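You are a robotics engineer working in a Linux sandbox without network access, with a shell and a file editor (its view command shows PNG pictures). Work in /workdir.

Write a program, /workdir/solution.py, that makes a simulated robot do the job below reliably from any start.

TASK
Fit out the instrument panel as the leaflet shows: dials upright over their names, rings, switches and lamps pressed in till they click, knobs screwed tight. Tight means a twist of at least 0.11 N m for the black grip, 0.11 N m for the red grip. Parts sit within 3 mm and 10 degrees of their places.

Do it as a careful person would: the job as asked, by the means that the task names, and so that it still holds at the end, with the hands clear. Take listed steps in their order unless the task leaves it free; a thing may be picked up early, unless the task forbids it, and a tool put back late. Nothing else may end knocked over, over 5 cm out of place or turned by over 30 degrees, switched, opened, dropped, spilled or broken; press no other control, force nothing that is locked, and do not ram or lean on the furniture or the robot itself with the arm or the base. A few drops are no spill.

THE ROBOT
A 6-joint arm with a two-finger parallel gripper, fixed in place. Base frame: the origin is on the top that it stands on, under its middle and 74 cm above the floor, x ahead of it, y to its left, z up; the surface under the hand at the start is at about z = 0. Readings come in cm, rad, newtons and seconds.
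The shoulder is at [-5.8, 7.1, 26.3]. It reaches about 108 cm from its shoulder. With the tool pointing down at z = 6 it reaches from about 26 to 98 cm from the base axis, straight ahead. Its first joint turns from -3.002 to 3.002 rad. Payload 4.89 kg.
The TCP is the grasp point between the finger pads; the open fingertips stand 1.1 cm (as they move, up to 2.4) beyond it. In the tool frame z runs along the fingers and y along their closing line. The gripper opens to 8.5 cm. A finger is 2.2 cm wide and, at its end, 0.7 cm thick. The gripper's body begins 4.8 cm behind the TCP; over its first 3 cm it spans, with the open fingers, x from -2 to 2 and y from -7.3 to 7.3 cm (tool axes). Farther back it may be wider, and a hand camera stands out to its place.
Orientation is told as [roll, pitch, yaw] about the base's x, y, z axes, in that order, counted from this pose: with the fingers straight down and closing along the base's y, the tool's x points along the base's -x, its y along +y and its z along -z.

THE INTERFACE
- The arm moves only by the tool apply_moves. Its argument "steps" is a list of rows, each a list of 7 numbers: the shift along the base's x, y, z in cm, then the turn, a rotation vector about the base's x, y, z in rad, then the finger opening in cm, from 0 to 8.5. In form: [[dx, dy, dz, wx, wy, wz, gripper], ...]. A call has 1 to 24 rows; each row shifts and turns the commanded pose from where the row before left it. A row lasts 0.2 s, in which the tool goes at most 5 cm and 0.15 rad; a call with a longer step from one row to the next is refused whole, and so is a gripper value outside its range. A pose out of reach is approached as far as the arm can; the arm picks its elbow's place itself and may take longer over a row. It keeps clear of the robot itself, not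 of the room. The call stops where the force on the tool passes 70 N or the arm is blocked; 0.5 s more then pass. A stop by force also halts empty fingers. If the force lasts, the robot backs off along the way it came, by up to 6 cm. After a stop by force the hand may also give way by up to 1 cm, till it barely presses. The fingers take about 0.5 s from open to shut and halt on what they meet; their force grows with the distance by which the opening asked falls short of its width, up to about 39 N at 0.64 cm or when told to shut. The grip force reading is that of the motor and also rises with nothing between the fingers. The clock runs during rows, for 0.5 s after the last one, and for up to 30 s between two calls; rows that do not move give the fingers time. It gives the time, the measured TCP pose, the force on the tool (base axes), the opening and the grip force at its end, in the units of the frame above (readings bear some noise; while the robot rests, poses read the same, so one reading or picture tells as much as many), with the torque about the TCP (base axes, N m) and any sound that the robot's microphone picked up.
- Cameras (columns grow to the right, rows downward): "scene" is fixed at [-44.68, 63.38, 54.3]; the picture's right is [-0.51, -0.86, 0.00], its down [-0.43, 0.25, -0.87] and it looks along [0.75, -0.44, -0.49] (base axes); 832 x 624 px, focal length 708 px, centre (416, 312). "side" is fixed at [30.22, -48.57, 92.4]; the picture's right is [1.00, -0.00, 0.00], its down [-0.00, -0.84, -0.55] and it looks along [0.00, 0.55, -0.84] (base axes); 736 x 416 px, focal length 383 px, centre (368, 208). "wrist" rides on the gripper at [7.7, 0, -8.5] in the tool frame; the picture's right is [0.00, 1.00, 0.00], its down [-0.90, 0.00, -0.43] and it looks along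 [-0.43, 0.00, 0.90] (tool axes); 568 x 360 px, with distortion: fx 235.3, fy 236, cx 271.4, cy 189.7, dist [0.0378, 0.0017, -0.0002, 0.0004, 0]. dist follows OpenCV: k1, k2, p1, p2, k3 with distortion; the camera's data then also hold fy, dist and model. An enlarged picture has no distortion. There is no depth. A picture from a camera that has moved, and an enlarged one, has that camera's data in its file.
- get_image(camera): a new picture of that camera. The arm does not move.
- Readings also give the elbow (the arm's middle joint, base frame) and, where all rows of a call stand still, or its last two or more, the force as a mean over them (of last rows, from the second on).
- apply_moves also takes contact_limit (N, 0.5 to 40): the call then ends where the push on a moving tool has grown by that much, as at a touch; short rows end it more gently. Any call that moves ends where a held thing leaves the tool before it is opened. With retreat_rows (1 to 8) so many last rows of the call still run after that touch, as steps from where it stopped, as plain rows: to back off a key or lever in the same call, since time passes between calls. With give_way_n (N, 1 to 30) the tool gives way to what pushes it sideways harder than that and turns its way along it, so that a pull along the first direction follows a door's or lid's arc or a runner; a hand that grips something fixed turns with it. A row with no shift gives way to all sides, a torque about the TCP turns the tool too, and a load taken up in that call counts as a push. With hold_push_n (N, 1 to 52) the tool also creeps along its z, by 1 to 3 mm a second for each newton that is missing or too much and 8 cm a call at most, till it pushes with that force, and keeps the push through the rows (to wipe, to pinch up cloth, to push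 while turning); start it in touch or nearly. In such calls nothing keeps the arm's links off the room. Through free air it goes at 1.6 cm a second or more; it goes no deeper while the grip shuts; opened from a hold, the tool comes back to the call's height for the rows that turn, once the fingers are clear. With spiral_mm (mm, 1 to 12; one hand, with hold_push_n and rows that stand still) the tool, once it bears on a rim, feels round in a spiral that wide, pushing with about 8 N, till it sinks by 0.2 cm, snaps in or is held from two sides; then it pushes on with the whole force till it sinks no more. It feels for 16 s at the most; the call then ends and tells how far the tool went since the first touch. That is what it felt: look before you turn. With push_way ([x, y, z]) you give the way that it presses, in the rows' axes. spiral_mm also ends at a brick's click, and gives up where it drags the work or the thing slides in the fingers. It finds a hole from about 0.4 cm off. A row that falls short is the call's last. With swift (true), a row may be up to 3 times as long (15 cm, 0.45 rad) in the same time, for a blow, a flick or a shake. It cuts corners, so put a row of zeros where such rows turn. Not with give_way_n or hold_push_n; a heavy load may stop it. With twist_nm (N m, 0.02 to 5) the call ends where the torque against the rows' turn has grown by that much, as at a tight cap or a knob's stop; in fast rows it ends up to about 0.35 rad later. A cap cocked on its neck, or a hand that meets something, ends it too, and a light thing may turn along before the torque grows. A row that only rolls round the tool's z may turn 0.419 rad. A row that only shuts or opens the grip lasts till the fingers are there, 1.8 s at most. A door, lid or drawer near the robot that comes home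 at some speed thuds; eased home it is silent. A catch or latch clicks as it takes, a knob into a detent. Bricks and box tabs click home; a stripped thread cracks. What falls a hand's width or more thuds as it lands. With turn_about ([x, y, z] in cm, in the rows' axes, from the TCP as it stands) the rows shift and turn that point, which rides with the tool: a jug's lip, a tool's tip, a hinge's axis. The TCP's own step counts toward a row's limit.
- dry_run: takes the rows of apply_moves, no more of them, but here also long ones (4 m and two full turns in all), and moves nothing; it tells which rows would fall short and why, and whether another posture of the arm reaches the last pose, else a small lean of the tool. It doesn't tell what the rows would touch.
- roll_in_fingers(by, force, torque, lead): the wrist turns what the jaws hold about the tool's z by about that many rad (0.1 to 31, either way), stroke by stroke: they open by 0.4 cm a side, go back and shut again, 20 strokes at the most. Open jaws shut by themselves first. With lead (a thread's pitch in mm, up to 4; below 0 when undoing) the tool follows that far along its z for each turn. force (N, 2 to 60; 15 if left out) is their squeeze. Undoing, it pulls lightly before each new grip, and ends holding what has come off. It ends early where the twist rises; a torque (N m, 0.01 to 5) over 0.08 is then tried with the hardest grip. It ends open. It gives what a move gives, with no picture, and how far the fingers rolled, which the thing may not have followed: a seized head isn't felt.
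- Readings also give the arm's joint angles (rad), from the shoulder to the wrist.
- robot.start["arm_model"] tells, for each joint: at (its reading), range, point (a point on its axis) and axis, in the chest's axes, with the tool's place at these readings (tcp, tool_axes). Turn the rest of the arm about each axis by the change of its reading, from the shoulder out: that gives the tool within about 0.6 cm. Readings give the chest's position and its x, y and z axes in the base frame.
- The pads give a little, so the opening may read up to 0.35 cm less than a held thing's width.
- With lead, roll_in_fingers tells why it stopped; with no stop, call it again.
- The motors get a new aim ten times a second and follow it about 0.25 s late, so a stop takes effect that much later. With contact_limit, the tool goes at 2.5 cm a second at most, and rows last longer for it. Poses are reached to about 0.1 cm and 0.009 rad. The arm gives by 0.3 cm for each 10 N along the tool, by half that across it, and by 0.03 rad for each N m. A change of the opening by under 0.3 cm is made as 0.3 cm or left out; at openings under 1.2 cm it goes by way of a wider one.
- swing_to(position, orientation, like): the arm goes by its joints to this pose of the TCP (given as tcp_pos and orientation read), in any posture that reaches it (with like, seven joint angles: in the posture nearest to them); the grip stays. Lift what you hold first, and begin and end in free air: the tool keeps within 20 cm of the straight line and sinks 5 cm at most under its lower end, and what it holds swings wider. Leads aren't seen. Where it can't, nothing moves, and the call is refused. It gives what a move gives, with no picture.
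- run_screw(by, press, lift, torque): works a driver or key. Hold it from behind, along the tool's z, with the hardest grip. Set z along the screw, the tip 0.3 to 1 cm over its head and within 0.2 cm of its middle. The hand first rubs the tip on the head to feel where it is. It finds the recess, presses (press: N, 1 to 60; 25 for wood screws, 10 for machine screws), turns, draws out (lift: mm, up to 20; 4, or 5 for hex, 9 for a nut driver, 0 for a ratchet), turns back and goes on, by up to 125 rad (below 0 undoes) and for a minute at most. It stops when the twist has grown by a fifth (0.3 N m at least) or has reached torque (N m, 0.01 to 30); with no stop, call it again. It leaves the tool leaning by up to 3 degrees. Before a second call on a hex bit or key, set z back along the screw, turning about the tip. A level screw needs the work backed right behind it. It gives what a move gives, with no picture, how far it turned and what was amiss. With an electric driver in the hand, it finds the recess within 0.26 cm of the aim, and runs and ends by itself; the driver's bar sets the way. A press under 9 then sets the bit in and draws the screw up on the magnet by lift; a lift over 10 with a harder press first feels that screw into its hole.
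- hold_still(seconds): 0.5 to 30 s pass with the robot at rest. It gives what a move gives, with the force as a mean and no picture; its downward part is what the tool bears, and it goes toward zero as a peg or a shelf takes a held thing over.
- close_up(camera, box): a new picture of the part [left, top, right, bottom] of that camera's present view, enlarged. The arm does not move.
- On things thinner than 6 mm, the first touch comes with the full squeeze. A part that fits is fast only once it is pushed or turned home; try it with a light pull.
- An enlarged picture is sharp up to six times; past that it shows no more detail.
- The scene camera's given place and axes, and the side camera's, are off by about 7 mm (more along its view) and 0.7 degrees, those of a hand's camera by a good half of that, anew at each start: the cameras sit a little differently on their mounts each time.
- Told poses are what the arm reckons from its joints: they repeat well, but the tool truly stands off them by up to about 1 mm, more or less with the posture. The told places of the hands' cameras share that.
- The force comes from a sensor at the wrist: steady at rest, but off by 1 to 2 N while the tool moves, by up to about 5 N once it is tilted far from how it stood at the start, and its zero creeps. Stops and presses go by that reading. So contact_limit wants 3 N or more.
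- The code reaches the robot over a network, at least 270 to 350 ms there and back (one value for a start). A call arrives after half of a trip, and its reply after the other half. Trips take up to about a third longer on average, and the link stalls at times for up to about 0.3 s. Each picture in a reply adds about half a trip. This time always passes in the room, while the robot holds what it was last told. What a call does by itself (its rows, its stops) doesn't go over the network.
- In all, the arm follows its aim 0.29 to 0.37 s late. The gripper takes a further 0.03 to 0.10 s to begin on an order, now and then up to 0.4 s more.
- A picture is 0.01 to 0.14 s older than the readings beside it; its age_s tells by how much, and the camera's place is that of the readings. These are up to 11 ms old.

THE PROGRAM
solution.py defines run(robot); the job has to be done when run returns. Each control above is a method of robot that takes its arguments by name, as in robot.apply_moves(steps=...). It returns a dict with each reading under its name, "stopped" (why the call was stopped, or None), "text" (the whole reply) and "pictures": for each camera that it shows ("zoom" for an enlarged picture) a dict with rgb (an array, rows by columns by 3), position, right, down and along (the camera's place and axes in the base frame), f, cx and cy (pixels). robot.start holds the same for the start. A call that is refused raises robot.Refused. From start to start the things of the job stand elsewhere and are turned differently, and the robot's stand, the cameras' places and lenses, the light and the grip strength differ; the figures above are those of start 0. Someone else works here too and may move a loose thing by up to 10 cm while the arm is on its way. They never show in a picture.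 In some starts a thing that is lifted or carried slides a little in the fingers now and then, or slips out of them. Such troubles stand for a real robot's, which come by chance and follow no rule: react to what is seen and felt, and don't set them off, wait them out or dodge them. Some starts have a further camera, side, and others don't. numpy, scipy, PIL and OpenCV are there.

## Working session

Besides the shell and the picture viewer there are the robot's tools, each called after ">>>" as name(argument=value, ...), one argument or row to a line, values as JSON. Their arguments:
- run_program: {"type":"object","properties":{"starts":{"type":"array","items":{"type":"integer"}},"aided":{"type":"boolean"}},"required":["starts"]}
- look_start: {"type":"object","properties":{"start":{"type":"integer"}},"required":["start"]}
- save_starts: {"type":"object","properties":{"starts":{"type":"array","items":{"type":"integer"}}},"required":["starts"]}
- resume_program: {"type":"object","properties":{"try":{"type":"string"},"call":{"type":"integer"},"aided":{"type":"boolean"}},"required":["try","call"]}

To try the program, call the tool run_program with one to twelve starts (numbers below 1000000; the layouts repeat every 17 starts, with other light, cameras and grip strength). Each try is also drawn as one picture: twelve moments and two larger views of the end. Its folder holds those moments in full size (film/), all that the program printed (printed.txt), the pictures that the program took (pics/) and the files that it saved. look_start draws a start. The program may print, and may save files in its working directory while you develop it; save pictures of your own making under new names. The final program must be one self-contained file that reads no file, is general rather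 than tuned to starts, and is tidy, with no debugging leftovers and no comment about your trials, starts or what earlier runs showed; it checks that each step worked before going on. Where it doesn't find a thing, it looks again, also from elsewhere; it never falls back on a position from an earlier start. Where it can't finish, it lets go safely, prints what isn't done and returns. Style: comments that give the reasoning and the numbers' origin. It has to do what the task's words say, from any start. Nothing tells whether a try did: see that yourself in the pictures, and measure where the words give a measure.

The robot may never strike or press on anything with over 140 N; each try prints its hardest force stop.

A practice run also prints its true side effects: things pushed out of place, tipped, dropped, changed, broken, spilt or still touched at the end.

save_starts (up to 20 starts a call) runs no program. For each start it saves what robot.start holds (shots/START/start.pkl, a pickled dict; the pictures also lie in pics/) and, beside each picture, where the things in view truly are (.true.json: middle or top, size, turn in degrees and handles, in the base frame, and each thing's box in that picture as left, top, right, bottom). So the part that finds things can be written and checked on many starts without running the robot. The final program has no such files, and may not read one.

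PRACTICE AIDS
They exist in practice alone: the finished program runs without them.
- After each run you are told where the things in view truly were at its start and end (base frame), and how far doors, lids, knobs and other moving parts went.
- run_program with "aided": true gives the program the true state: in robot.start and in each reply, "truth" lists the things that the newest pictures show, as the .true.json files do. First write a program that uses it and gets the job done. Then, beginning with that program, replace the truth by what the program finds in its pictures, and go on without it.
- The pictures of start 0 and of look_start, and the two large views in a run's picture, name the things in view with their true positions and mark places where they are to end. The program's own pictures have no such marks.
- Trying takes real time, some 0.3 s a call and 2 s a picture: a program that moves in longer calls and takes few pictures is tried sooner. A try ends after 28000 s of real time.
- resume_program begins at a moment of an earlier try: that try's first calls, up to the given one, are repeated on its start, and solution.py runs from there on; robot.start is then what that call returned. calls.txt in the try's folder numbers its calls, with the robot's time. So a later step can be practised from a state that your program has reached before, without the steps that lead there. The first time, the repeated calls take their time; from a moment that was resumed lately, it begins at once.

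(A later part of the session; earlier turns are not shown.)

>>> run_program(
  starts=[1,7,13],
  aided=true,
)

```text
start 1: the program ran to its end; ended at 4706 s after 1808 calls; force stops 0; side effects: none; picture: runs/034_start1/film.png
truly, at the start (base frame, cm): fuel gauge middle [39.7, 31.5, 1.7], turned -77.0 degrees; speed gauge middle [18.2, 21.8, 1.7], turned -89.0 degrees; horizon gauge middle [34.3, 42.6, 1.7], turned -80.0 degrees; altitude gauge middle [16.7, 51.8, 1.7], turned -14.0 degrees; engine gauge middle [12.7, 38.9, 1.7], turned -82.0 degrees; starter key middle [43.5, -22.0, 2.6], turned -90.0 degrees; bezel ring middle [19.2, -3.7, 0.8], turned -75.0 degrees; bezel ring middle [22.0, -18.1, 0.8], turned -111.0 degrees; bezel ring middle [13.8, -28.8, 0.8], turned -97.0 degrees; bezel ring middle [35.2, -14.0, 0.8], turned -81.0 degrees; bezel ring middle [26.8, -27.9, 0.8], turned -81.0 degrees; toggle middle [43.5, 46.5, 2.6], turned -90.0 degrees; toggle middle [43.5, 42.0, 2.6], turned -90.0 degrees; toggle middle [43.5, 37.5, 2.6], turned -90.0 degrees; red lens middle [43.5, -26.5, 2.4], turned -90.0 degrees; green lens middle [43.5, -17.5, 2.4], turned -90.0 degrees
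truly, at the end (base frame, cm): fuel gauge middle [33.7, 23.7, 3.5], turned -90.0 degrees; speed gauge middle [39.5, 17.8, 3.5], turned -90.0 degrees; horizon gauge middle [40.7, 10.1, 3.5], turned -92.0 degrees; altitude gauge middle [39.5, 2.2, 3.5], turned -90.0 degrees; engine gauge middle [33.7, -3.7, 3.5], turned -90.0 degrees; starter key middle [33.5, 10.0, 4.9], turned -90.0 degrees; bezel ring middle [33.7, -3.7, 4.8], turned -28.0 degrees; bezel ring middle [39.5, 2.2, 4.8], turned 9.0 degrees; bezel ring middle [40.7, 10.0, 4.8], turned 65.0 degrees; bezel ring middle [33.7, 23.7, 4.8], turned -65.0 degrees; bezel ring middle [39.5, 17.8, 4.8], turned -7.0 degrees; toggle middle [47.9, 25.9, 0.9], turned 37.0 degrees; toggle middle [57.8, 52.6, 1.3], turned 66.0 degrees; toggle middle [28.5, 14.5, 4.5], turned -90.0 degrees; red lens middle [33.5, 14.5, 4.3], turned -135.0 degrees; green lens middle [33.5, 5.5, 4.3], turned -90.0 degrees
The panel is fitted out.

start 7: the program ran to its end; ended at 3503 s after 1511 calls; force stops 1, the hardest at 78 N; side effects: none; picture: runs/034_start7/film.png
truly, at the start (base frame, cm): fuel gauge middle [25.4, 35.5, 1.7], turned -33.0 degrees; speed gauge middle [10.5, 31.1, 1.7], turned -50.0 degrees; horizon gauge middle [7.5, 40.2, 1.7], turned -56.0 degrees; altitude gauge middle [-10.0, 34.3, 1.7], turned -2.0 degrees; engine gauge middle [0.9, 32.8, 1.7], turned -48.0 degrees; starter key middle [60.5, 1.0, 2.6], turned -45.0 degrees; bezel ring middle [34.1, -6.7, 0.8], turned -53.0 degrees; bezel ring middle [42.4, -11.2, 0.8], turned -27.0 degrees; bezel ring middle [50.2, -25.0, 0.8], turned -28.0 degrees; bezel ring middle [47.1, 1.1, 0.8], turned -44.0 degrees; bezel ring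 middle [58.9, -6.5, 0.8], turned -59.0 degrees; toggle middle [12.0, 49.5, 2.6], turned -45.0 degrees; toggle middle [15.2, 46.3, 2.6], turned -45.0 degrees; toggle middle [18.4, 43.1, 2.6], turned -45.0 degrees; red lens middle [63.6, -2.1, 2.4], turned -45.0 degrees; green lens middle [57.3, 4.2, 2.4], turned -45.0 degrees
truly, at the end (base frame, cm): fuel gauge middle [21.2, 26.4, 3.5], turned -45.0 degrees; speed gauge middle [29.5, 26.4, 3.5], turned -45.0 degrees; horizon gauge middle [35.9, 21.7, 3.5], turned -44.0 degrees; altitude gauge middle [40.5, 15.3, 3.5], turned -45.0 degrees; engine gauge middle [40.6, 7.1, 3.5], turned -45.0 degrees; starter key middle [30.8, 16.6, 4.9], turned -45.0 degrees; bezel ring middle [40.6, 7.1, 4.8], turned 3.0 degrees; bezel ring middle [21.2, 26.4, 4.8], turned 90.0 degrees; bezel ring middle [40.5, 15.3, 4.8], turned 47.0 degrees; bezel ring middle [29.5, 26.4, 4.8], turned -29.0 degrees; bezel ring middle [35.9, 21.7, 4.8], turned -60.0 degrees; toggle middle [24.0, 16.3, 4.5], turned -45.0 degrees; toggle middle [30.4, 9.9, 4.5], turned -46.0 degrees; toggle middle [27.2, 13.1, 4.5], turned -45.0 degrees; red lens middle [54.3, 9.6, 1.0], turned -153.0 degrees; green lens middle [33.9, 13.4, 4.3], turned 77.0 degrees
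The panel is fitted out.

start 13: the program ran to its end; ended at 3579 s after 1489 calls; force stops 0; side effects: none; picture: runs/034_start13/film.png
truly, at the start (base frame, cm): fuel gauge middle [33.8, 35.0, 1.7], turned -76.0 degrees; speed gauge middle [12.4, 32.3, 1.7], turned -88.0 degrees; horizon gauge middle [34.0, 46.1, 1.7], turned -85.0 degrees; altitude gauge middle [27.3, 53.5, 1.7], turned -26.0 degrees; engine gauge middle [20.3, 41.6, 1.7], turned -82.0 degrees; starter key middle [43.5, -22.0, 2.6], turned -90.0 degrees; bezel ring middle [17.2, -5.2, 0.8], turned -90.0 degrees; bezel ring middle [22.8, -14.2, 0.8], turned -70.0 degrees; bezel ring middle [19.4, -34.1, 0.8], turned -101.0 degrees; bezel ring middle [39.1, -9.9, 0.8], turned -62.0 degrees; bezel ring middle [29.2, -26.5, 0.8], turned -66.0 degrees; toggle middle [43.5, 46.5, 2.6], turned -90.0 degrees; toggle middle [43.5, 42.0, 2.6], turned -90.0 degrees; toggle middle [43.5, 37.5, 2.6], turned -90.0 degrees; red lens middle [43.5, -26.5, 2.4], turned -90.0 degrees; green lens middle [43.5, -17.5, 2.4], turned -90.0 degrees
truly, at the end (base frame, cm): 
The panel is fitted out.
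```

```bash
cd /workdir; for s in 1 7; do echo "=== $s"; grep -v "^  seen\|^  check\|swing\|pressed\|rolled\|  grip True lean 0.0" runs/034_start$s/short.txt | uniq | cut -c1-135 | head -130; done
```

```text
=== 1
panel [33.46 10.05] 270.10 [ 0.22 -0.15 -0.38] [-6.2  2.1  0.4 -3.3  0.5 -3.1  0.8]
  search 18 True 18
fuel gauge 89.9 1 #49
  DROP at [33.6 23.7  9.8]
  !! fit dropped
  put away 3.83
fuel gauge 121.4 1 #68
  fallen fuel gauge 14 3 14 [35.6 26.3  5.7] tilt 2 score 0.60 true ([35.7, 26.2, 5.7], 0)
  fallen fuel gauge 17 3 2 [35.6 26.3  5.7] tilt 3 score 0.60 true ([35.7, 26.2, 5.7], 0)
  put away 4.75
  fallen fuel gauge 20 3 14 [25.6 36.   1.7] tilt 1 score 0.69 true ([25.6, 36.0, 1.7], 0)
  fallen fuel gauge 23 3 2 [25.6 36.   1.7] tilt 0 score 0.67 true ([25.6, 36.0, 1.7], 0)
  in 0.01 [ 0.02 -0.01]  
speed gauge 299.2 1 #153
  in -0.04 [ 0.03 -0.02]  
horizon gauge 353.1 -1 #184
  DROP at [36.6 30.3 13.5]
  !! fit dropped
  put away 3.83
horizon gauge 381.3 -1 #203
  fallen horizon gauge 35 3 14 [34.1 39.7  1.7] tilt 1 score 0.72 true ([34.1, 39.6, 1.7], 0)
  fallen horizon gauge 38 3 2 [34.1 39.7  1.7] tilt 0 score 0.68 true ([34.1, 39.6, 1.7], 0)
  in 0.05 [ 0.06 -0.02]  
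altitude gauge 476.3 1 #253
  in 0.06 [0.04 0.  ]  
engine gauge 517.1 1 #277
  in 0.03 [-0.02 -0.07]  
bezel ring 570.1 -1 #307
  in 0.12 [ 0.04 -0.01]  
bezel ring 617.0 -1 #335
  DROP at [39.3 17.7  9.1]
  !! fit dropped
  put away 4.56
bezel ring 650.7 -1 #354
  fallen bezel ring 56 3 14 [37.3 14.5  5.2] tilt 14 score 0.68 true ([37.3, 14.5, 5.4], 14)
  fallen bezel ring 59 3 2 [37.3 14.6  5.3] tilt 15 score 0.73 true ([37.3, 14.5, 5.4], 14)
  put away 5.59
  fallen bezel ring 62 3 14 [33.5 36.1  0.8] tilt 2 score 0.48 true ([33.6, 36.1, 0.8], 0)
  fallen bezel ring 65 3 2 [33.5 36.1  0.7] tilt 1 score 0.66 true ([33.6, 36.1, 0.8], 0)
  in 0.15 [ 0.02 -0.02]  
bezel ring 862.8 1 #451
  DROP at [ 35.9 -14.2  11.3]
  !! fit dropped
  put away 4.51
bezel ring 898.2 1 #471
  fallen bezel ring 74 3 14 [ 33.6 -16.3   0.8] tilt 2 score 0.53 true ([33.6, -16.4, 0.8], 0)
  fallen bezel ring 77 3 2 [ 33.6 -16.3   0.7] tilt 0 score 0.69 true ([33.6, -16.4, 0.8], 0)
  in 0.10 [ 0.03 -0.02]  
bezel ring 1003.3 1 #525
  in 0.12 [-0.01  0.02]  
bezel ring 1072.5 -1 #563
  DROP at [22.4 -4.5 11.8]
  !! grip it was lost in lifting
  !! fit it was lost in lifting
  put away 4.59
bezel ring 1104.6 -1 #580
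  fallen bezel ring 89 2 14 [33.6 -3.7  4.7] tilt 2 score 0.45 true []
  fallen bezel ring 91 3 2 [33.5 -3.3  4.9] tilt 6 score 0.39 true []
  fallen bezel ring 94 3 14 [33.6 -3.7  4.7] tilt 2 score 0.46 true []
  fallen bezel ring 97 3 2 [33.4 -3.4  4.8] tilt 4 score 0.38 true []
  fallen bezel ring 100 3 14 [33.   1.9  6.7] tilt 35 score 0.17 true []
  fallen bezel ring 103 3 7 [ 14.2 -10.7   2.8] tilt 91 score 0.21 true []
  fallen bezel ring 106 3 14 [33.5 -4.   5. ] tilt 8 score 0.41 true []
  fallen bezel ring 109 3 2 [33.5 -4.   4.9] tilt 7 score 0.42 true []
  fallen bezel ring 112 3 14 [  9.7 -24.1   9.4] tilt 109 score 0.22 true []
  fallen bezel ring 115 3 14 [41.3 10.9  6. ] tilt 3 score 0.35 true ([40.7, 10.0, 4.8], 0)
  fallen bezel ring 118 3 2 [40.9 10.   6.3] tilt 13 score 0.26 true ([40.7, 10.0, 4.8], 0)
  fallen bezel ring 121 3 14 [ 46.7 -23.7   4. ] tilt 70 score 0.27 true []
  grip True lean 0.5 posture -1 gap 5.51
  in 0.13 [ 0.02 -0.02]  
toggle 1541.2 -1 #750
  grip True lean 0.2 posture -1 gap 1.67
  DROP at [34.9 28.7 13.2]
  !! fit dropped
  put away 0.76
toggle 1572.8 -1 #767
  fallen toggle 132 3 14 [40.9 37.7  6.6] tilt 29 score 0.22 true []
  fallen toggle 135 3 14 [51.9 34.7  2.6] tilt 151 score 0.31 true []
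  fallen toggle 138 3 2 [51.4 33.3  3.3] tilt 107 score 0.16 true []
  fallen toggle 141 3 14 [28.  14.3  4.2] tilt 177 score 0.22 true []
  fallen toggle 144 3 14 [43.1 46.6  1.5] tilt 89 score 0.42 true []
  fallen toggle 147 3 2 [43.1 46.4  1.5] tilt 82 score 0.41 true []
  fallen toggle 150 3 8 [25.4 34.4  7.2] tilt 154 score 0.27 true []
  fallen toggle 153 3 14 [40.  13.2  5.9] tilt 23 score 0.22 true []
  fallen toggle 156 3 14 [27.9 20.2  4.4] tilt 166 score 0.23 true []
  fallen toggle 163 3 8 [43.5 46.5  2.7] tilt 171 score 0.24 true []
  grip True lean 0.2 posture 1 gap 1.67
  in 0.18 [ 0.01 -0.  ]  
toggle 2033.0 -1 #920
  DROP at [43.6 42.  13.4]
  !! grip it was lost in lifting
  !! fit it was lost in lifting
  put away 0.76
toggle 2077.4 1 #941
  fallen toggle 171 3 14 [43.2 42.3  1.5] tilt 112 score 0.42 true []
  fallen toggle 174 3 2 [43.2 42.2  1.5] tilt 74 score 0.39 true []
  fallen toggle 177 3 14 [43.2 46.4  1.4] tilt 96 score 0.40 true []
  fallen toggle 180 3 2 [43.2 46.7  1.5] tilt 74 score 0.39 true []
  fallen toggle 183 3 14 [43.3 37.4  3. ] tilt 174 score 0.27 true []
  fallen toggle 186 3 7 [46.4 48.1  3.1] tilt 149 score 0.28 true []
  fallen toggle 189 3 6 [29.4 33.6  5.9] tilt 47 score 0.25 true []
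  fallen toggle 192 3 14 [30.4 24.5  7.9] tilt 128 score 0.20 true []
  fallen toggle 198 3 14 [39.6 18.   6.1] tilt 180 score 0.24 true []
  fallen toggle 204 3 14 [28.   5.4  4.3] tilt 179 score 0.24 true []
  search 1 False 5
  !! fit it was not found
toggle 2579.2 1 #1115
  fallen toggle 224 3 14 [39.8  6.3  5.3] tilt 6 score 0.23 true []
  fallen toggle 227 3 14 [27.9 20.2  4.4] tilt 166 score 0.23 true []
  fallen toggle 230 3 14 [40.   5.7  4.8] tilt 132 score 0.23 true []
  fallen toggle 233 3 14 [30.5 24.5  7.8] tilt 126 score 0.21 true []
  fallen toggle 236 3 14 [33.9 -3.7  6.1] tilt 177 score 0.24 true []
  fallen toggle 239 3 14 [34.6 24.   5.9] tilt 9 score 0.23 true []
  fallen toggle 242 3 14 [ 43.7 -16.5   2.2] tilt 172 score 0.21 true []
  search 1 False 5
  !! fit it was not found
  GAVE UP toggle
toggle 3014.9 1 #1249
  search 1 False 5
  !! fit it was not found
toggle 3133.2 1 #1306
  fallen toggle 279 3 14 [39.5 17.3  6.1] tilt 170 score 0.23 true []
  fallen toggle 282 3 14 [35.3 -0.4  5. ] tilt 143 score 0.23 true []
  fallen toggle 285 3 14 [40.2  5.6  5.3] tilt 124 score 0.22 true []
  fallen toggle 288 3 14 [35.3 21.5  6. ] tilt 124 score 0.20 true []
  fallen toggle 291 3 14 [28.1  5.8  4.3] tilt 178 score 0.24 true []
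  fallen toggle 294 3 14 [43.4 37.6  2.8] tilt 162 score 0.23 true []
  fallen toggle 297 3 14 [41.6  5.1  5.7] tilt 174 score 0.18 true []
  search 1 False 5
  !! fit it was not found
=== 7
panel [30.74 16.61] 315.10 [-0.52 -0.6  -0.61] [-4.   0.  -1.7  0.9 -0.5  0.   0.1]
  search 18 True 18
fuel gauge 112.9 1 #59
  DROP at [22.5 29.4 13.5]
  !! fit dropped
  put away 3.85
fuel gauge 142.0 1 #77
  fallen fuel gauge 17 3 14 [25.1 35.1  1.8] tilt 2 score 0.63 true ([25.1, 35.2, 1.7], 0)
  fallen fuel gauge 20 3 2 [25.  35.2  1.8] tilt 3 score 0.59 true ([25.1, 35.2, 1.7], 0)
  in 0.02 [ 0.   -0.03]  
speed gauge 225.5 1 #122
  DROP at [21.8 28.2 13.5]
  !! fit dropped
  put away 3.85
speed gauge 249.5 1 #139
  fallen speed gauge 29 3 14 [11.1 37.1  1.8] tilt 177 score 0.60 true ([11.1, 37.3, 1.7], 180)
  fallen speed gauge 32 3 2 [11.  37.3  1.7] tilt 180 score 0.43 true ([11.1, 37.3, 1.7], 180)
  grip True lean 0.8 posture 1 gap 4.8
  put away 4.8
  fallen speed gauge 35 3 14 [-1.2 43.1  2.3] tilt 80 score 0.52 true ([-1.1, 43.1, 2.3], 79)
  fallen speed gauge 38 3 2 [-1.2 43.1  2.3] tilt 81 score 0.57 true ([-1.1, 43.1, 2.3], 79)
  grip True lean -0.65 posture 1 gap 4.8
  put away 4.8
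  fallen speed gauge 41 3 14 [-4.6 46.3  1.8] tilt 2 score 0.68 true ([-4.6, 46.3, 1.7], 0)
  fallen speed gauge 44 3 2 [-4.7 46.3  1.7] tilt 1 score 0.66 true ([-4.6, 46.3, 1.7], 0)
  in 0.00 [ 0.08 -0.01]  
horizon gauge 530.4 1 #263
  in 0.02 [-0.    0.04]  
altitude gauge 569.1 1 #286
  in 0.03 [0.02 0.02]  
engine gauge 609.0 1 #309
  DROP at [39.4 11.  13.4]
  !! fit dropped
  put away 3.85
engine gauge 638.8 1 #328
  fallen engine gauge 59 3 14 [35.3 11.9  5.6] tilt 180 score 0.58 true ([35.3, 11.9, 5.7], 180)
  fallen engine gauge 62 3 2 [35.3 11.9  5.6] tilt 180 score 0.57 true ([35.3, 11.9, 5.7], 180)
  grip True lean 0.8 posture 1 gap 4.75
  put away 4.75
  fallen engine gauge 65 3 14 [ 32.9 -17.7   2.3] tilt 80 score 0.53 true ([32.9, -17.7, 2.3], 79)
  fallen engine gauge 68 3 2 [ 32.9 -17.7   2.3] tilt 80 score 0.54 true ([32.9, -17.7, 2.3], 79)
  !! grip it was lost in lifting
  !! recover it was lost in lifting
  !! fit it was lost in lifting
  put away 3.85
engine gauge 808.9 1 #400
  fallen engine gauge 71 3 14 [ 33.4 -16.9   2.4] tilt 78 score 0.52 true ([33.3, -16.9, 2.2], 79)
  fallen engine gauge 74 3 2 [ 33.4 -16.9   2.3] tilt 79 score 0.54 true ([33.3, -16.9, 2.2], 79)
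  grip True lean 0.65 posture 1 gap 4.75
  put away 4.75
  fallen engine gauge 77 3 14 [ 33.6 -17.2   1.8] tilt 2 score 0.69 true ([33.6, -17.2, 1.7], 0)
  fallen engine gauge 80 3 2 [ 33.6 -17.2   1.7] tilt 1 score 0.65 true ([33.6, -17.2, 1.7], 0)
  in -0.01 [-0.06 -0.01]  
bezel ring 986.2 1 #483
  DROP at [21.1 26.4  9.1]
  !! fit dropped
  put away 4.51
bezel ring 1018.2 1 #501
  fallen bezel ring 89 3 14 [22.5 24.4  5.4] tilt 17 score 0.70 true ([22.5, 24.5, 5.5], 17)
  fallen bezel ring 92 3 2 [22.4 24.4  5.3] tilt 16 score 0.75 true ([22.5, 24.5, 5.5], 17)
  put away 5.61
  fallen bezel ring 95 3 14 [13.1 34.9  0.7] tilt 179 score 0.39 true ([12.5, 35.1, 0.8], 0)
  fallen bezel ring 98 3 2 [12.4 35.1  0.7] tilt 0 score 0.66 true ([12.5, 35.1, 0.8], 0)
  in 0.14 [ 0.01 -0.02]  
bezel ring 1227.8 1 #597
  in 0.13 [0.   0.02]  
bezel ring 1277.6 1 #628
  in 0.15 [0.07 0.01]  
bezel ring 1327.5 1 #658
  in 0.13 [ 0.03 -0.06]  
bezel ring 1381.6 1 #691
  in 0.14 [ 0.03 -0.01]  
toggle 1442.6 -1 #728
  grip True lean 0.2 posture 1 gap 1.67
  in 0.13 [ 0.04 -0.01]  
toggle 1523.0 -1 #769
  grip True lean 0.2 posture 1 gap 1.67
  DROP at [27.4 13.2 13. ]
  !! fit dropped
  put away 0.77
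toggle 1568.5 1 #792
  fallen toggle 121 3 14 [19.8 19.8  4.5] tilt 161 score 0.24 true []
  fallen toggle 124 3 14 [27.1 12.7  4.3] tilt 176 score 0.26 true []
  fallen toggle 127 3 14 [27.3 13.2  4.9] tilt 147 score 0.25 true []
  fallen toggle 131 3 14 [42.   3.9  5.9] tilt 150 score 0.20 true []
  fallen toggle 134 3 14 [23.5 23.6  5.6] tilt 102 score 0.30 true ([23.2, 20.9, 4.9], 78)
  fallen toggle 137 3 14 [42.5 21.3  2.3] tilt 84 score 0.24 true []
  fallen toggle 140 3 10 [19.8 -1.5  7.4] tilt 36 score 0.25 true []
  grip True lean 0.2 posture 1 gap 1.67
  in 0.14 [-0.    0.02]  
toggle 1933.8 -1 #904
  search 1 False 5
  !! fit it was not found
toggle 2070.7 1 #965
  fallen toggle 162 3 14 [40.2 10.6  5. ] tilt 142 score 0.25 true []
  fallen toggle 165 3 14 [23.2 20.9  4.9] tilt 77 score 0.53 true ([23.2, 20.9, 4.9], 78)
  fallen toggle 168 3 2 [23.2 20.9  4.9] tilt 77 score 0.57 true ([23.2, 20.9, 4.9], 78)
  grip True lean 0.8 posture -1 gap 2.4
  in 0.08 [0.01 0.01]  
red lens 2234.1 -1 #1025
  DROP at [37.4 13.8 13.4]
  !! fit dropped
  put away 0.79
red lens 2273.1 1 #1049
  fallen red lens 173 3 11 [26.9 19.1  4.7] tilt 139 score 0.24 true []
  fallen red lens 176 3 7 [27.5 20.8  4.7] tilt 123 score 0.23 true []
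  fallen red lens 179 3 12 [53.9 10.3  0.9] tilt 92 score 0.58 true ([54.3, 9.6, 1.0], 95)
  fallen red lens 182 3 2 [54.  10.3  0.9] tilt 96 score 0.67 true ([54.3, 9.6, 1.0], 95)
  fallen red lens 185 3 7 [53.9 10.3  0.9] tilt 94 score 0.57 true ([54.3, 9.6, 1.0], 95)
  fallen red lens 188 3 2 [53.9 10.3  0.9] tilt 96 score 0.67 true ([54.3, 9.6, 1.0], 95)
  fallen red lens 191 3 7 [54.  10.3  0.9] tilt 96 score 0.56 true ([54.3, 9.6, 1.0], 95)
  fallen red lens 194 3 2 [54.  10.3  0.9] tilt 98 score 0.67 true ([54.3, 9.6, 1.0], 95)
  !! recover it has fallen where it cannot be gripped
  !! fit it has fallen where it cannot be gripped
red lens 2461.8 1 #1126
  !! no way [54.  10.3]
  !! fit it could not be gripped
  GAVE UP red lens
green lens 2779.6 1 #1296
  DROP at [45.6  8.8 13.4]
  !! fit dropped
  put away 0.77
green lens 2809.2 1 #1315
  fallen green lens 252 3 12 [50.2  6.   0.9] tilt 93 score 0.53 true ([51.0, 6.0, 1.0], 95)
  fallen green lens 255 3 2 [50.2  6.   0.9] tilt 97 score 0.66 true ([51.0, 6.0, 1.0], 95)
  grip True lean -0.65 posture 1 gap 1.8
  in 0.24 [ 0.02 -0.07]  
black knob 2915.6 1 #1364
  put away 2.55
  in 0.15 [ 0.02 -0.  ]  
```

```bash
cd /workdir; ls -ld --time-style=full-iso runs/033_* runs/034_* runs/034_*/log.pkl runs/034_*/film.png dev/exp13.py dev/fall1.py dev/exp12.py | awk '{print $6,substr($7,1,8),$9}'; for s in 1 7 13; do ls -l --time-style=full-iso runs/034_start$s/pics | awk 'NR>1{print substr($7,1,8)}' | sed -n '1p;$p' | tr '\n' ' '; echo; done; nproc; uptime; ps aux --sort=-%cpu | head -4 | cut -c1-150
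```

```text
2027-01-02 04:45:22 dev/exp12.py
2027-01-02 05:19:41 dev/exp13.py
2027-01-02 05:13:56 dev/fall1.py
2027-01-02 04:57:38 runs/033_start1
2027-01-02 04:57:45 runs/033_start2
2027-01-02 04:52:21 runs/033_start3
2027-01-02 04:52:15 runs/033_start5
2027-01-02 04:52:40 runs/033_start7
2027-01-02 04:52:36 runs/033_start9
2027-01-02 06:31:56 runs/034_start1
1970-01-01 00:00:00 runs/034_start1/film.png
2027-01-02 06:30:38 runs/034_start1/log.pkl
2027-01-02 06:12:15 runs/034_start13
1970-01-01 00:00:00 runs/034_start13/film.png
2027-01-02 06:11:18 runs/034_start13/log.pkl
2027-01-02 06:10:40 runs/034_start7
1970-01-01 00:00:00 runs/034_start7/film.png
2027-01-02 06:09:37 runs/034_start7/log.pkl
00:00:00 00:00:00 
00:00:00 00:00:00 
00:00:00 00:00:00 
2
 11:34:59 up 15:15,  0 users,  load average: 0.03, 0.01, 0.00
USER       PID %CPU %MEM    VSZ   RSS TTY      STAT START   TIME COMMAND
root         1  0.4  0.3  65964 13952 ?        S<Ll Jan01   4:09 /process_api --firecracker-init --addr 0.0.0.0:2024 --max-ws-buffer-size 32768 --bloc
root        15  0.0  0.0      0     0 ?        I    Jan01   0:08 [rcu_preempt]
```

```bash
cd /workdir; f(){ grep -v "^  seen\|^  check\|swing\|pressed\|rolled\|  grip True lean 0.0" runs/034_start$1/short.txt | uniq | cut -c1-125; }; f 1 | tail -n +131 | grep -v "score 0.[12]" | head -40; echo == 7; f 7 | tail -n +131 | head -20; echo == 13; f 13 | grep -v "score 0.[12]\|put away\|fit dropped" | head -120
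```

```text
toggle 3552.8 1 #1435
  !! no way [32.5 28.8]
  search 1 False 5
  !! fit it was not found
  GAVE UP toggle
red lens 4005.6 1 #1592
  DROP at [39.1 -8.8 13.4]
  !! fit dropped
  put away 0.81
red lens 4038.0 1 #1611
  fallen red lens 362 3 6 [ 37.1 -12.4   0.9] tilt 95 score 0.55 true ([37.8, -12.8, 1.0], 95)
  fallen red lens 365 3 2 [ 37.1 -12.4   0.9] tilt 95 score 0.67 true ([37.8, -12.8, 1.0], 95)
  grip True lean -0.5 posture -1 gap 1.84
  shove from z 6.73
  in 0.37 [ 0.01 -0.05]  
green lens 4171.2 -1 #1668
  in 0.16 [0.02 0.02]  
black knob 4224.6 -1 #1701
  in 0.15 [ 0.02 -0.01]  
red knob 4411.8 -1 #1727
  put away 2.65
  in 0.24 [-0.05  0.02]  
starter key 4670.1 -1 #1785
  in 0.06 [ 0.03 -0.03]  
The panel is fitted out.
== 7
red knob 3168.8 -1 #1416
  in 0.13 [ 0.   -0.02]  
starter key 3359.9 -1 #1440
  DROP at [60.4  1.  13.9]
  !! grip it was lost in lifting
  !! fit it was lost in lifting
  put away 0.0
starter key 3385.1 -1 #1457
  fallen starter key 266 3 13 [60.5  1.   3.2] tilt 2 score 0.63 true ([60.5, 1.0, 2.6], 0)
  fallen starter key 269 3 2 [60.5  1.   3.3] tilt 2 score 0.78 true ([60.5, 1.0, 2.6], 0)
  in 0.00 [ 0.04 -0.02]  
The panel is fitted out.
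== 13
panel [33.5 10. ] 270.03 [0.06 0.03 0.35] [ 0.8 -3.8 -3.7 -0.4 -0.3 -1.  -0. ]
  search 18 True 18
fuel gauge 122.3 1 #62
  DROP at [33.7 23.6  9.9]
fuel gauge 154.4 1 #81
  fallen fuel gauge 17 3 14 [33.7 23.4  4.8] tilt 30 score 0.55 true ([33.7, 23.4, 4.9], 28)
  fallen fuel gauge 20 3 2 [33.7 23.5  4.8] tilt 30 score 0.59 true ([33.7, 23.4, 4.9], 28)
  fallen fuel gauge 23 3 14 [31.4 36.   1.8] tilt 1 score 0.68 true ([31.4, 36.0, 1.7], 0)
  fallen fuel gauge 26 3 2 [31.4 36.   1.7] tilt 0 score 0.65 true ([31.4, 36.0, 1.7], 0)
  in 0.03 [ 0.   -0.05]  
speed gauge 332.9 1 #165
  in 0.00 [0.01 0.02]  
horizon gauge 371.8 1 #189
  in 0.00 [0.08 0.  ]  
altitude gauge 410.6 1 #212
  DROP at [36.6 14.  13.5]
altitude gauge 437.6 1 #229
  fallen altitude gauge 41 3 14 [31.8 17.4  6.2] tilt 79 score 0.59 true ([31.8, 17.5, 6.3], 79)
  fallen altitude gauge 44 3 2 [31.7 17.4  6.2] tilt 80 score 0.60 true ([31.8, 17.5, 6.3], 79)
  grip True lean 0.65 posture -1 gap 4.75
  fallen altitude gauge 47 3 14 [17.3 28.   1.7] tilt 1 score 0.71 true ([17.3, 28.0, 1.7], 0)
  fallen altitude gauge 50 3 2 [17.4 27.9  1.8] tilt 3 score 0.68 true ([17.3, 28.0, 1.7], 0)
  in -0.02 [-0.    0.02]  
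engine gauge 657.4 1 #324
  in -0.02 [ 0.01 -0.06]  
bezel ring 726.5 -1 #355
  in 0.14 [0.01 0.04]  
bezel ring 785.3 -1 #390
  in 0.14 [ 0.02 -0.01]  
bezel ring 842.3 -1 #422
  DROP at [39.1 -9.9 11.6]
  !! grip it was lost in lifting
  !! fit it was lost in lifting
bezel ring 871.2 -1 #439
  fallen bezel ring 68 3 14 [33.5 -4.   4.8] tilt 5 score 0.42 true []
  fallen bezel ring 71 3 2 [33.4 -3.5  4.7] tilt 1 score 0.39 true []
  fallen bezel ring 74 3 14 [39.5  2.2  4.6] tilt 0 score 0.44 true []
  fallen bezel ring 77 3 2 [39.4  2.3  4.6] tilt 0 score 0.34 true []
  fallen bezel ring 80 3 14 [39.6 -9.8  1. ] tilt 6 score 0.44 true ([39.1, -9.9, 0.8], 0)
  fallen bezel ring 83 3 2 [39.1 -9.9  0.7] tilt 1 score 0.68 true ([39.1, -9.9, 0.8], 0)
  in 0.15 [-0.01  0.02]  
bezel ring 1101.2 1 #537
  in 0.14 [-0.02  0.03]  
bezel ring 1151.7 1 #569
  grip True lean -0.5 posture -1 gap 5.52
  DROP at [30.  -4.1 11.7]
bezel ring 1195.3 -1 #593
  fallen bezel ring 95 3 14 [33.7 -3.8  4.7] tilt 1 score 0.46 true []
  fallen bezel ring 98 3 2 [33.6 -3.7  4.7] tilt 3 score 0.41 true []
  fallen bezel ring 101 3 14 [33.7 -3.8  4.7] tilt 1 score 0.47 true []
  fallen bezel ring 104 3 2 [33.6 -3.9  4.7] tilt 3 score 0.37 true []
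  fallen bezel ring 107 3 14 [33.8 -3.4  4.8] tilt 5 score 0.46 true []
  fallen bezel ring 110 3 2 [33.5 -3.7  4.7] tilt 1 score 0.38 true []
  fallen bezel ring 119 3 14 [39.9 17.   6.1] tilt 6 score 0.30 true ([39.5, 17.8, 4.8], 0)
  grip True lean 0.35 posture -1 gap 5.52
  shove from z 7.71
  spiral from z 7.71
  caught False
  !! insert it did not go into its seat
  !! fit it did not go into its seat
bezel ring 1716.6 -1 #784
  shove from z 7.50
  spiral from z 7.49
  caught False
  !! insert it did not go into its seat
  !! fit it did not go into its seat
  GAVE UP bezel ring
toggle 1800.4 -1 #819
  grip True lean 0.2 posture -1 gap 1.68
  DROP at [38.4 35.8 13.3]
toggle 1837.0 -1 #839
  fallen toggle 141 3 14 [43.7 46.6  1.5] tilt 77 score 0.41 true []
  fallen toggle 144 3 2 [43.1 46.6  1.5] tilt 100 score 0.41 true []
  fallen toggle 147 3 12 [43.1 46.6  1.5] tilt 87 score 0.42 true []
  fallen toggle 150 3 2 [43.1 46.6  1.5] tilt 101 score 0.40 true []
  fallen toggle 156 3 12 [21.8 38.6  0.9] tilt 81 score 0.57 true []
  fallen toggle 159 3 2 [21.8 38.6  1. ] tilt 79 score 0.61 true []
  grip True lean -0.65 posture 1 gap 2.4
  in 0.04 [0.06 0.04]  
toggle 2148.0 -1 #948
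  grip True lean 0.2 posture 1 gap 1.68
  in 0.02 [ 0.05 -0.  ]  click
toggle 2205.3 1 #976
  grip True lean 0.2 posture 1 gap 1.68
  in 0.00 [0.02 0.03]  click
red lens 2249.9 1 #999
  DROP at [38.5 -5.9 13.4]
red lens 2278.4 1 #1018
  fallen red lens 168 3 10 [44.5  2.   0.9] tilt 94 score 0.35 true []
  fallen red lens 171 3 2 [44.5  2.   1. ] tilt 89 score 0.44 true []
  fallen red lens 177 3 9 [44.4  1.9  1. ] tilt 89 score 0.30 true []
  fallen red lens 180 3 2 [44.5  2.   0.9] tilt 92 score 0.45 true []
  fallen red lens 186 3 9 [44.4  1.9  1. ] tilt 90 score 0.31 true []
  fallen red lens 189 3 2 [44.5  2.   1. ] tilt 89 score 0.45 true []
  !! recover it has fallen where it cannot be gripped
  !! fit it has fallen where it cannot be gripped
red lens 2478.9 1 #1099
  !! no way [44.5  2. ]
  search 1 False 4
  !! fit it was not found
  GAVE UP red lens
green lens 2605.5 1 #1161
  DROP at [36.8 -2.2 13.3]
green lens 2642.7 -1 #1183
  fallen green lens 210 3 14 [44.6 -9.3  0.9] tilt 97 score 0.53 true []
  fallen green lens 213 3 2 [44.6 -9.3  0.9] tilt 93 score 0.57 true []
  fallen green lens 216 3 9 [44.6 -9.3  0.9] tilt 96 score 0.52 true []
  fallen green lens 219 3 2 [44.6 -9.3  0.9] tilt 97 score 0.60 true []
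  fallen green lens 222 3 10 [44.6 -9.3  0.9] tilt 95 score 0.52 true []
  fallen green lens 225 3 2 [44.7 -9.3  0.8] tilt 98 score 0.58 true []
  !! recover it has fallen where it cannot be gripped
  !! fit it has fallen where it cannot be gripped
green lens 2795.0 1 #1246
  !! no way [44.7 -9.3]
  search 1 False 3
  !! fit it was not found
  GAVE UP green lens
black knob 2921.7 1 #1305
  in 0.15 [-0.01  0.05]  
red knob 3126.8 1 #1332
```

```bash
cd /workdir; ls; wc -l src/*.py; cat build.sh
```

```text
bak
build.sh
dev
pics
runs
shots
solution.py
src
start0
   148 src/10_geom.py
   296 src/20_arm.py
   196 src/25_room.py
   142 src/30_panel.py
   312 src/40_parts.py
   105 src/45_fallen.py
   211 src/50_bench.py
   548 src/60_fitter.py
    18 src/70_job.py
  1976 total
#!/bin/sh
cd /workdir; cat src/*.py dev/devlog.py dev/run.py > solution.py; python3 -c "import solution"
```

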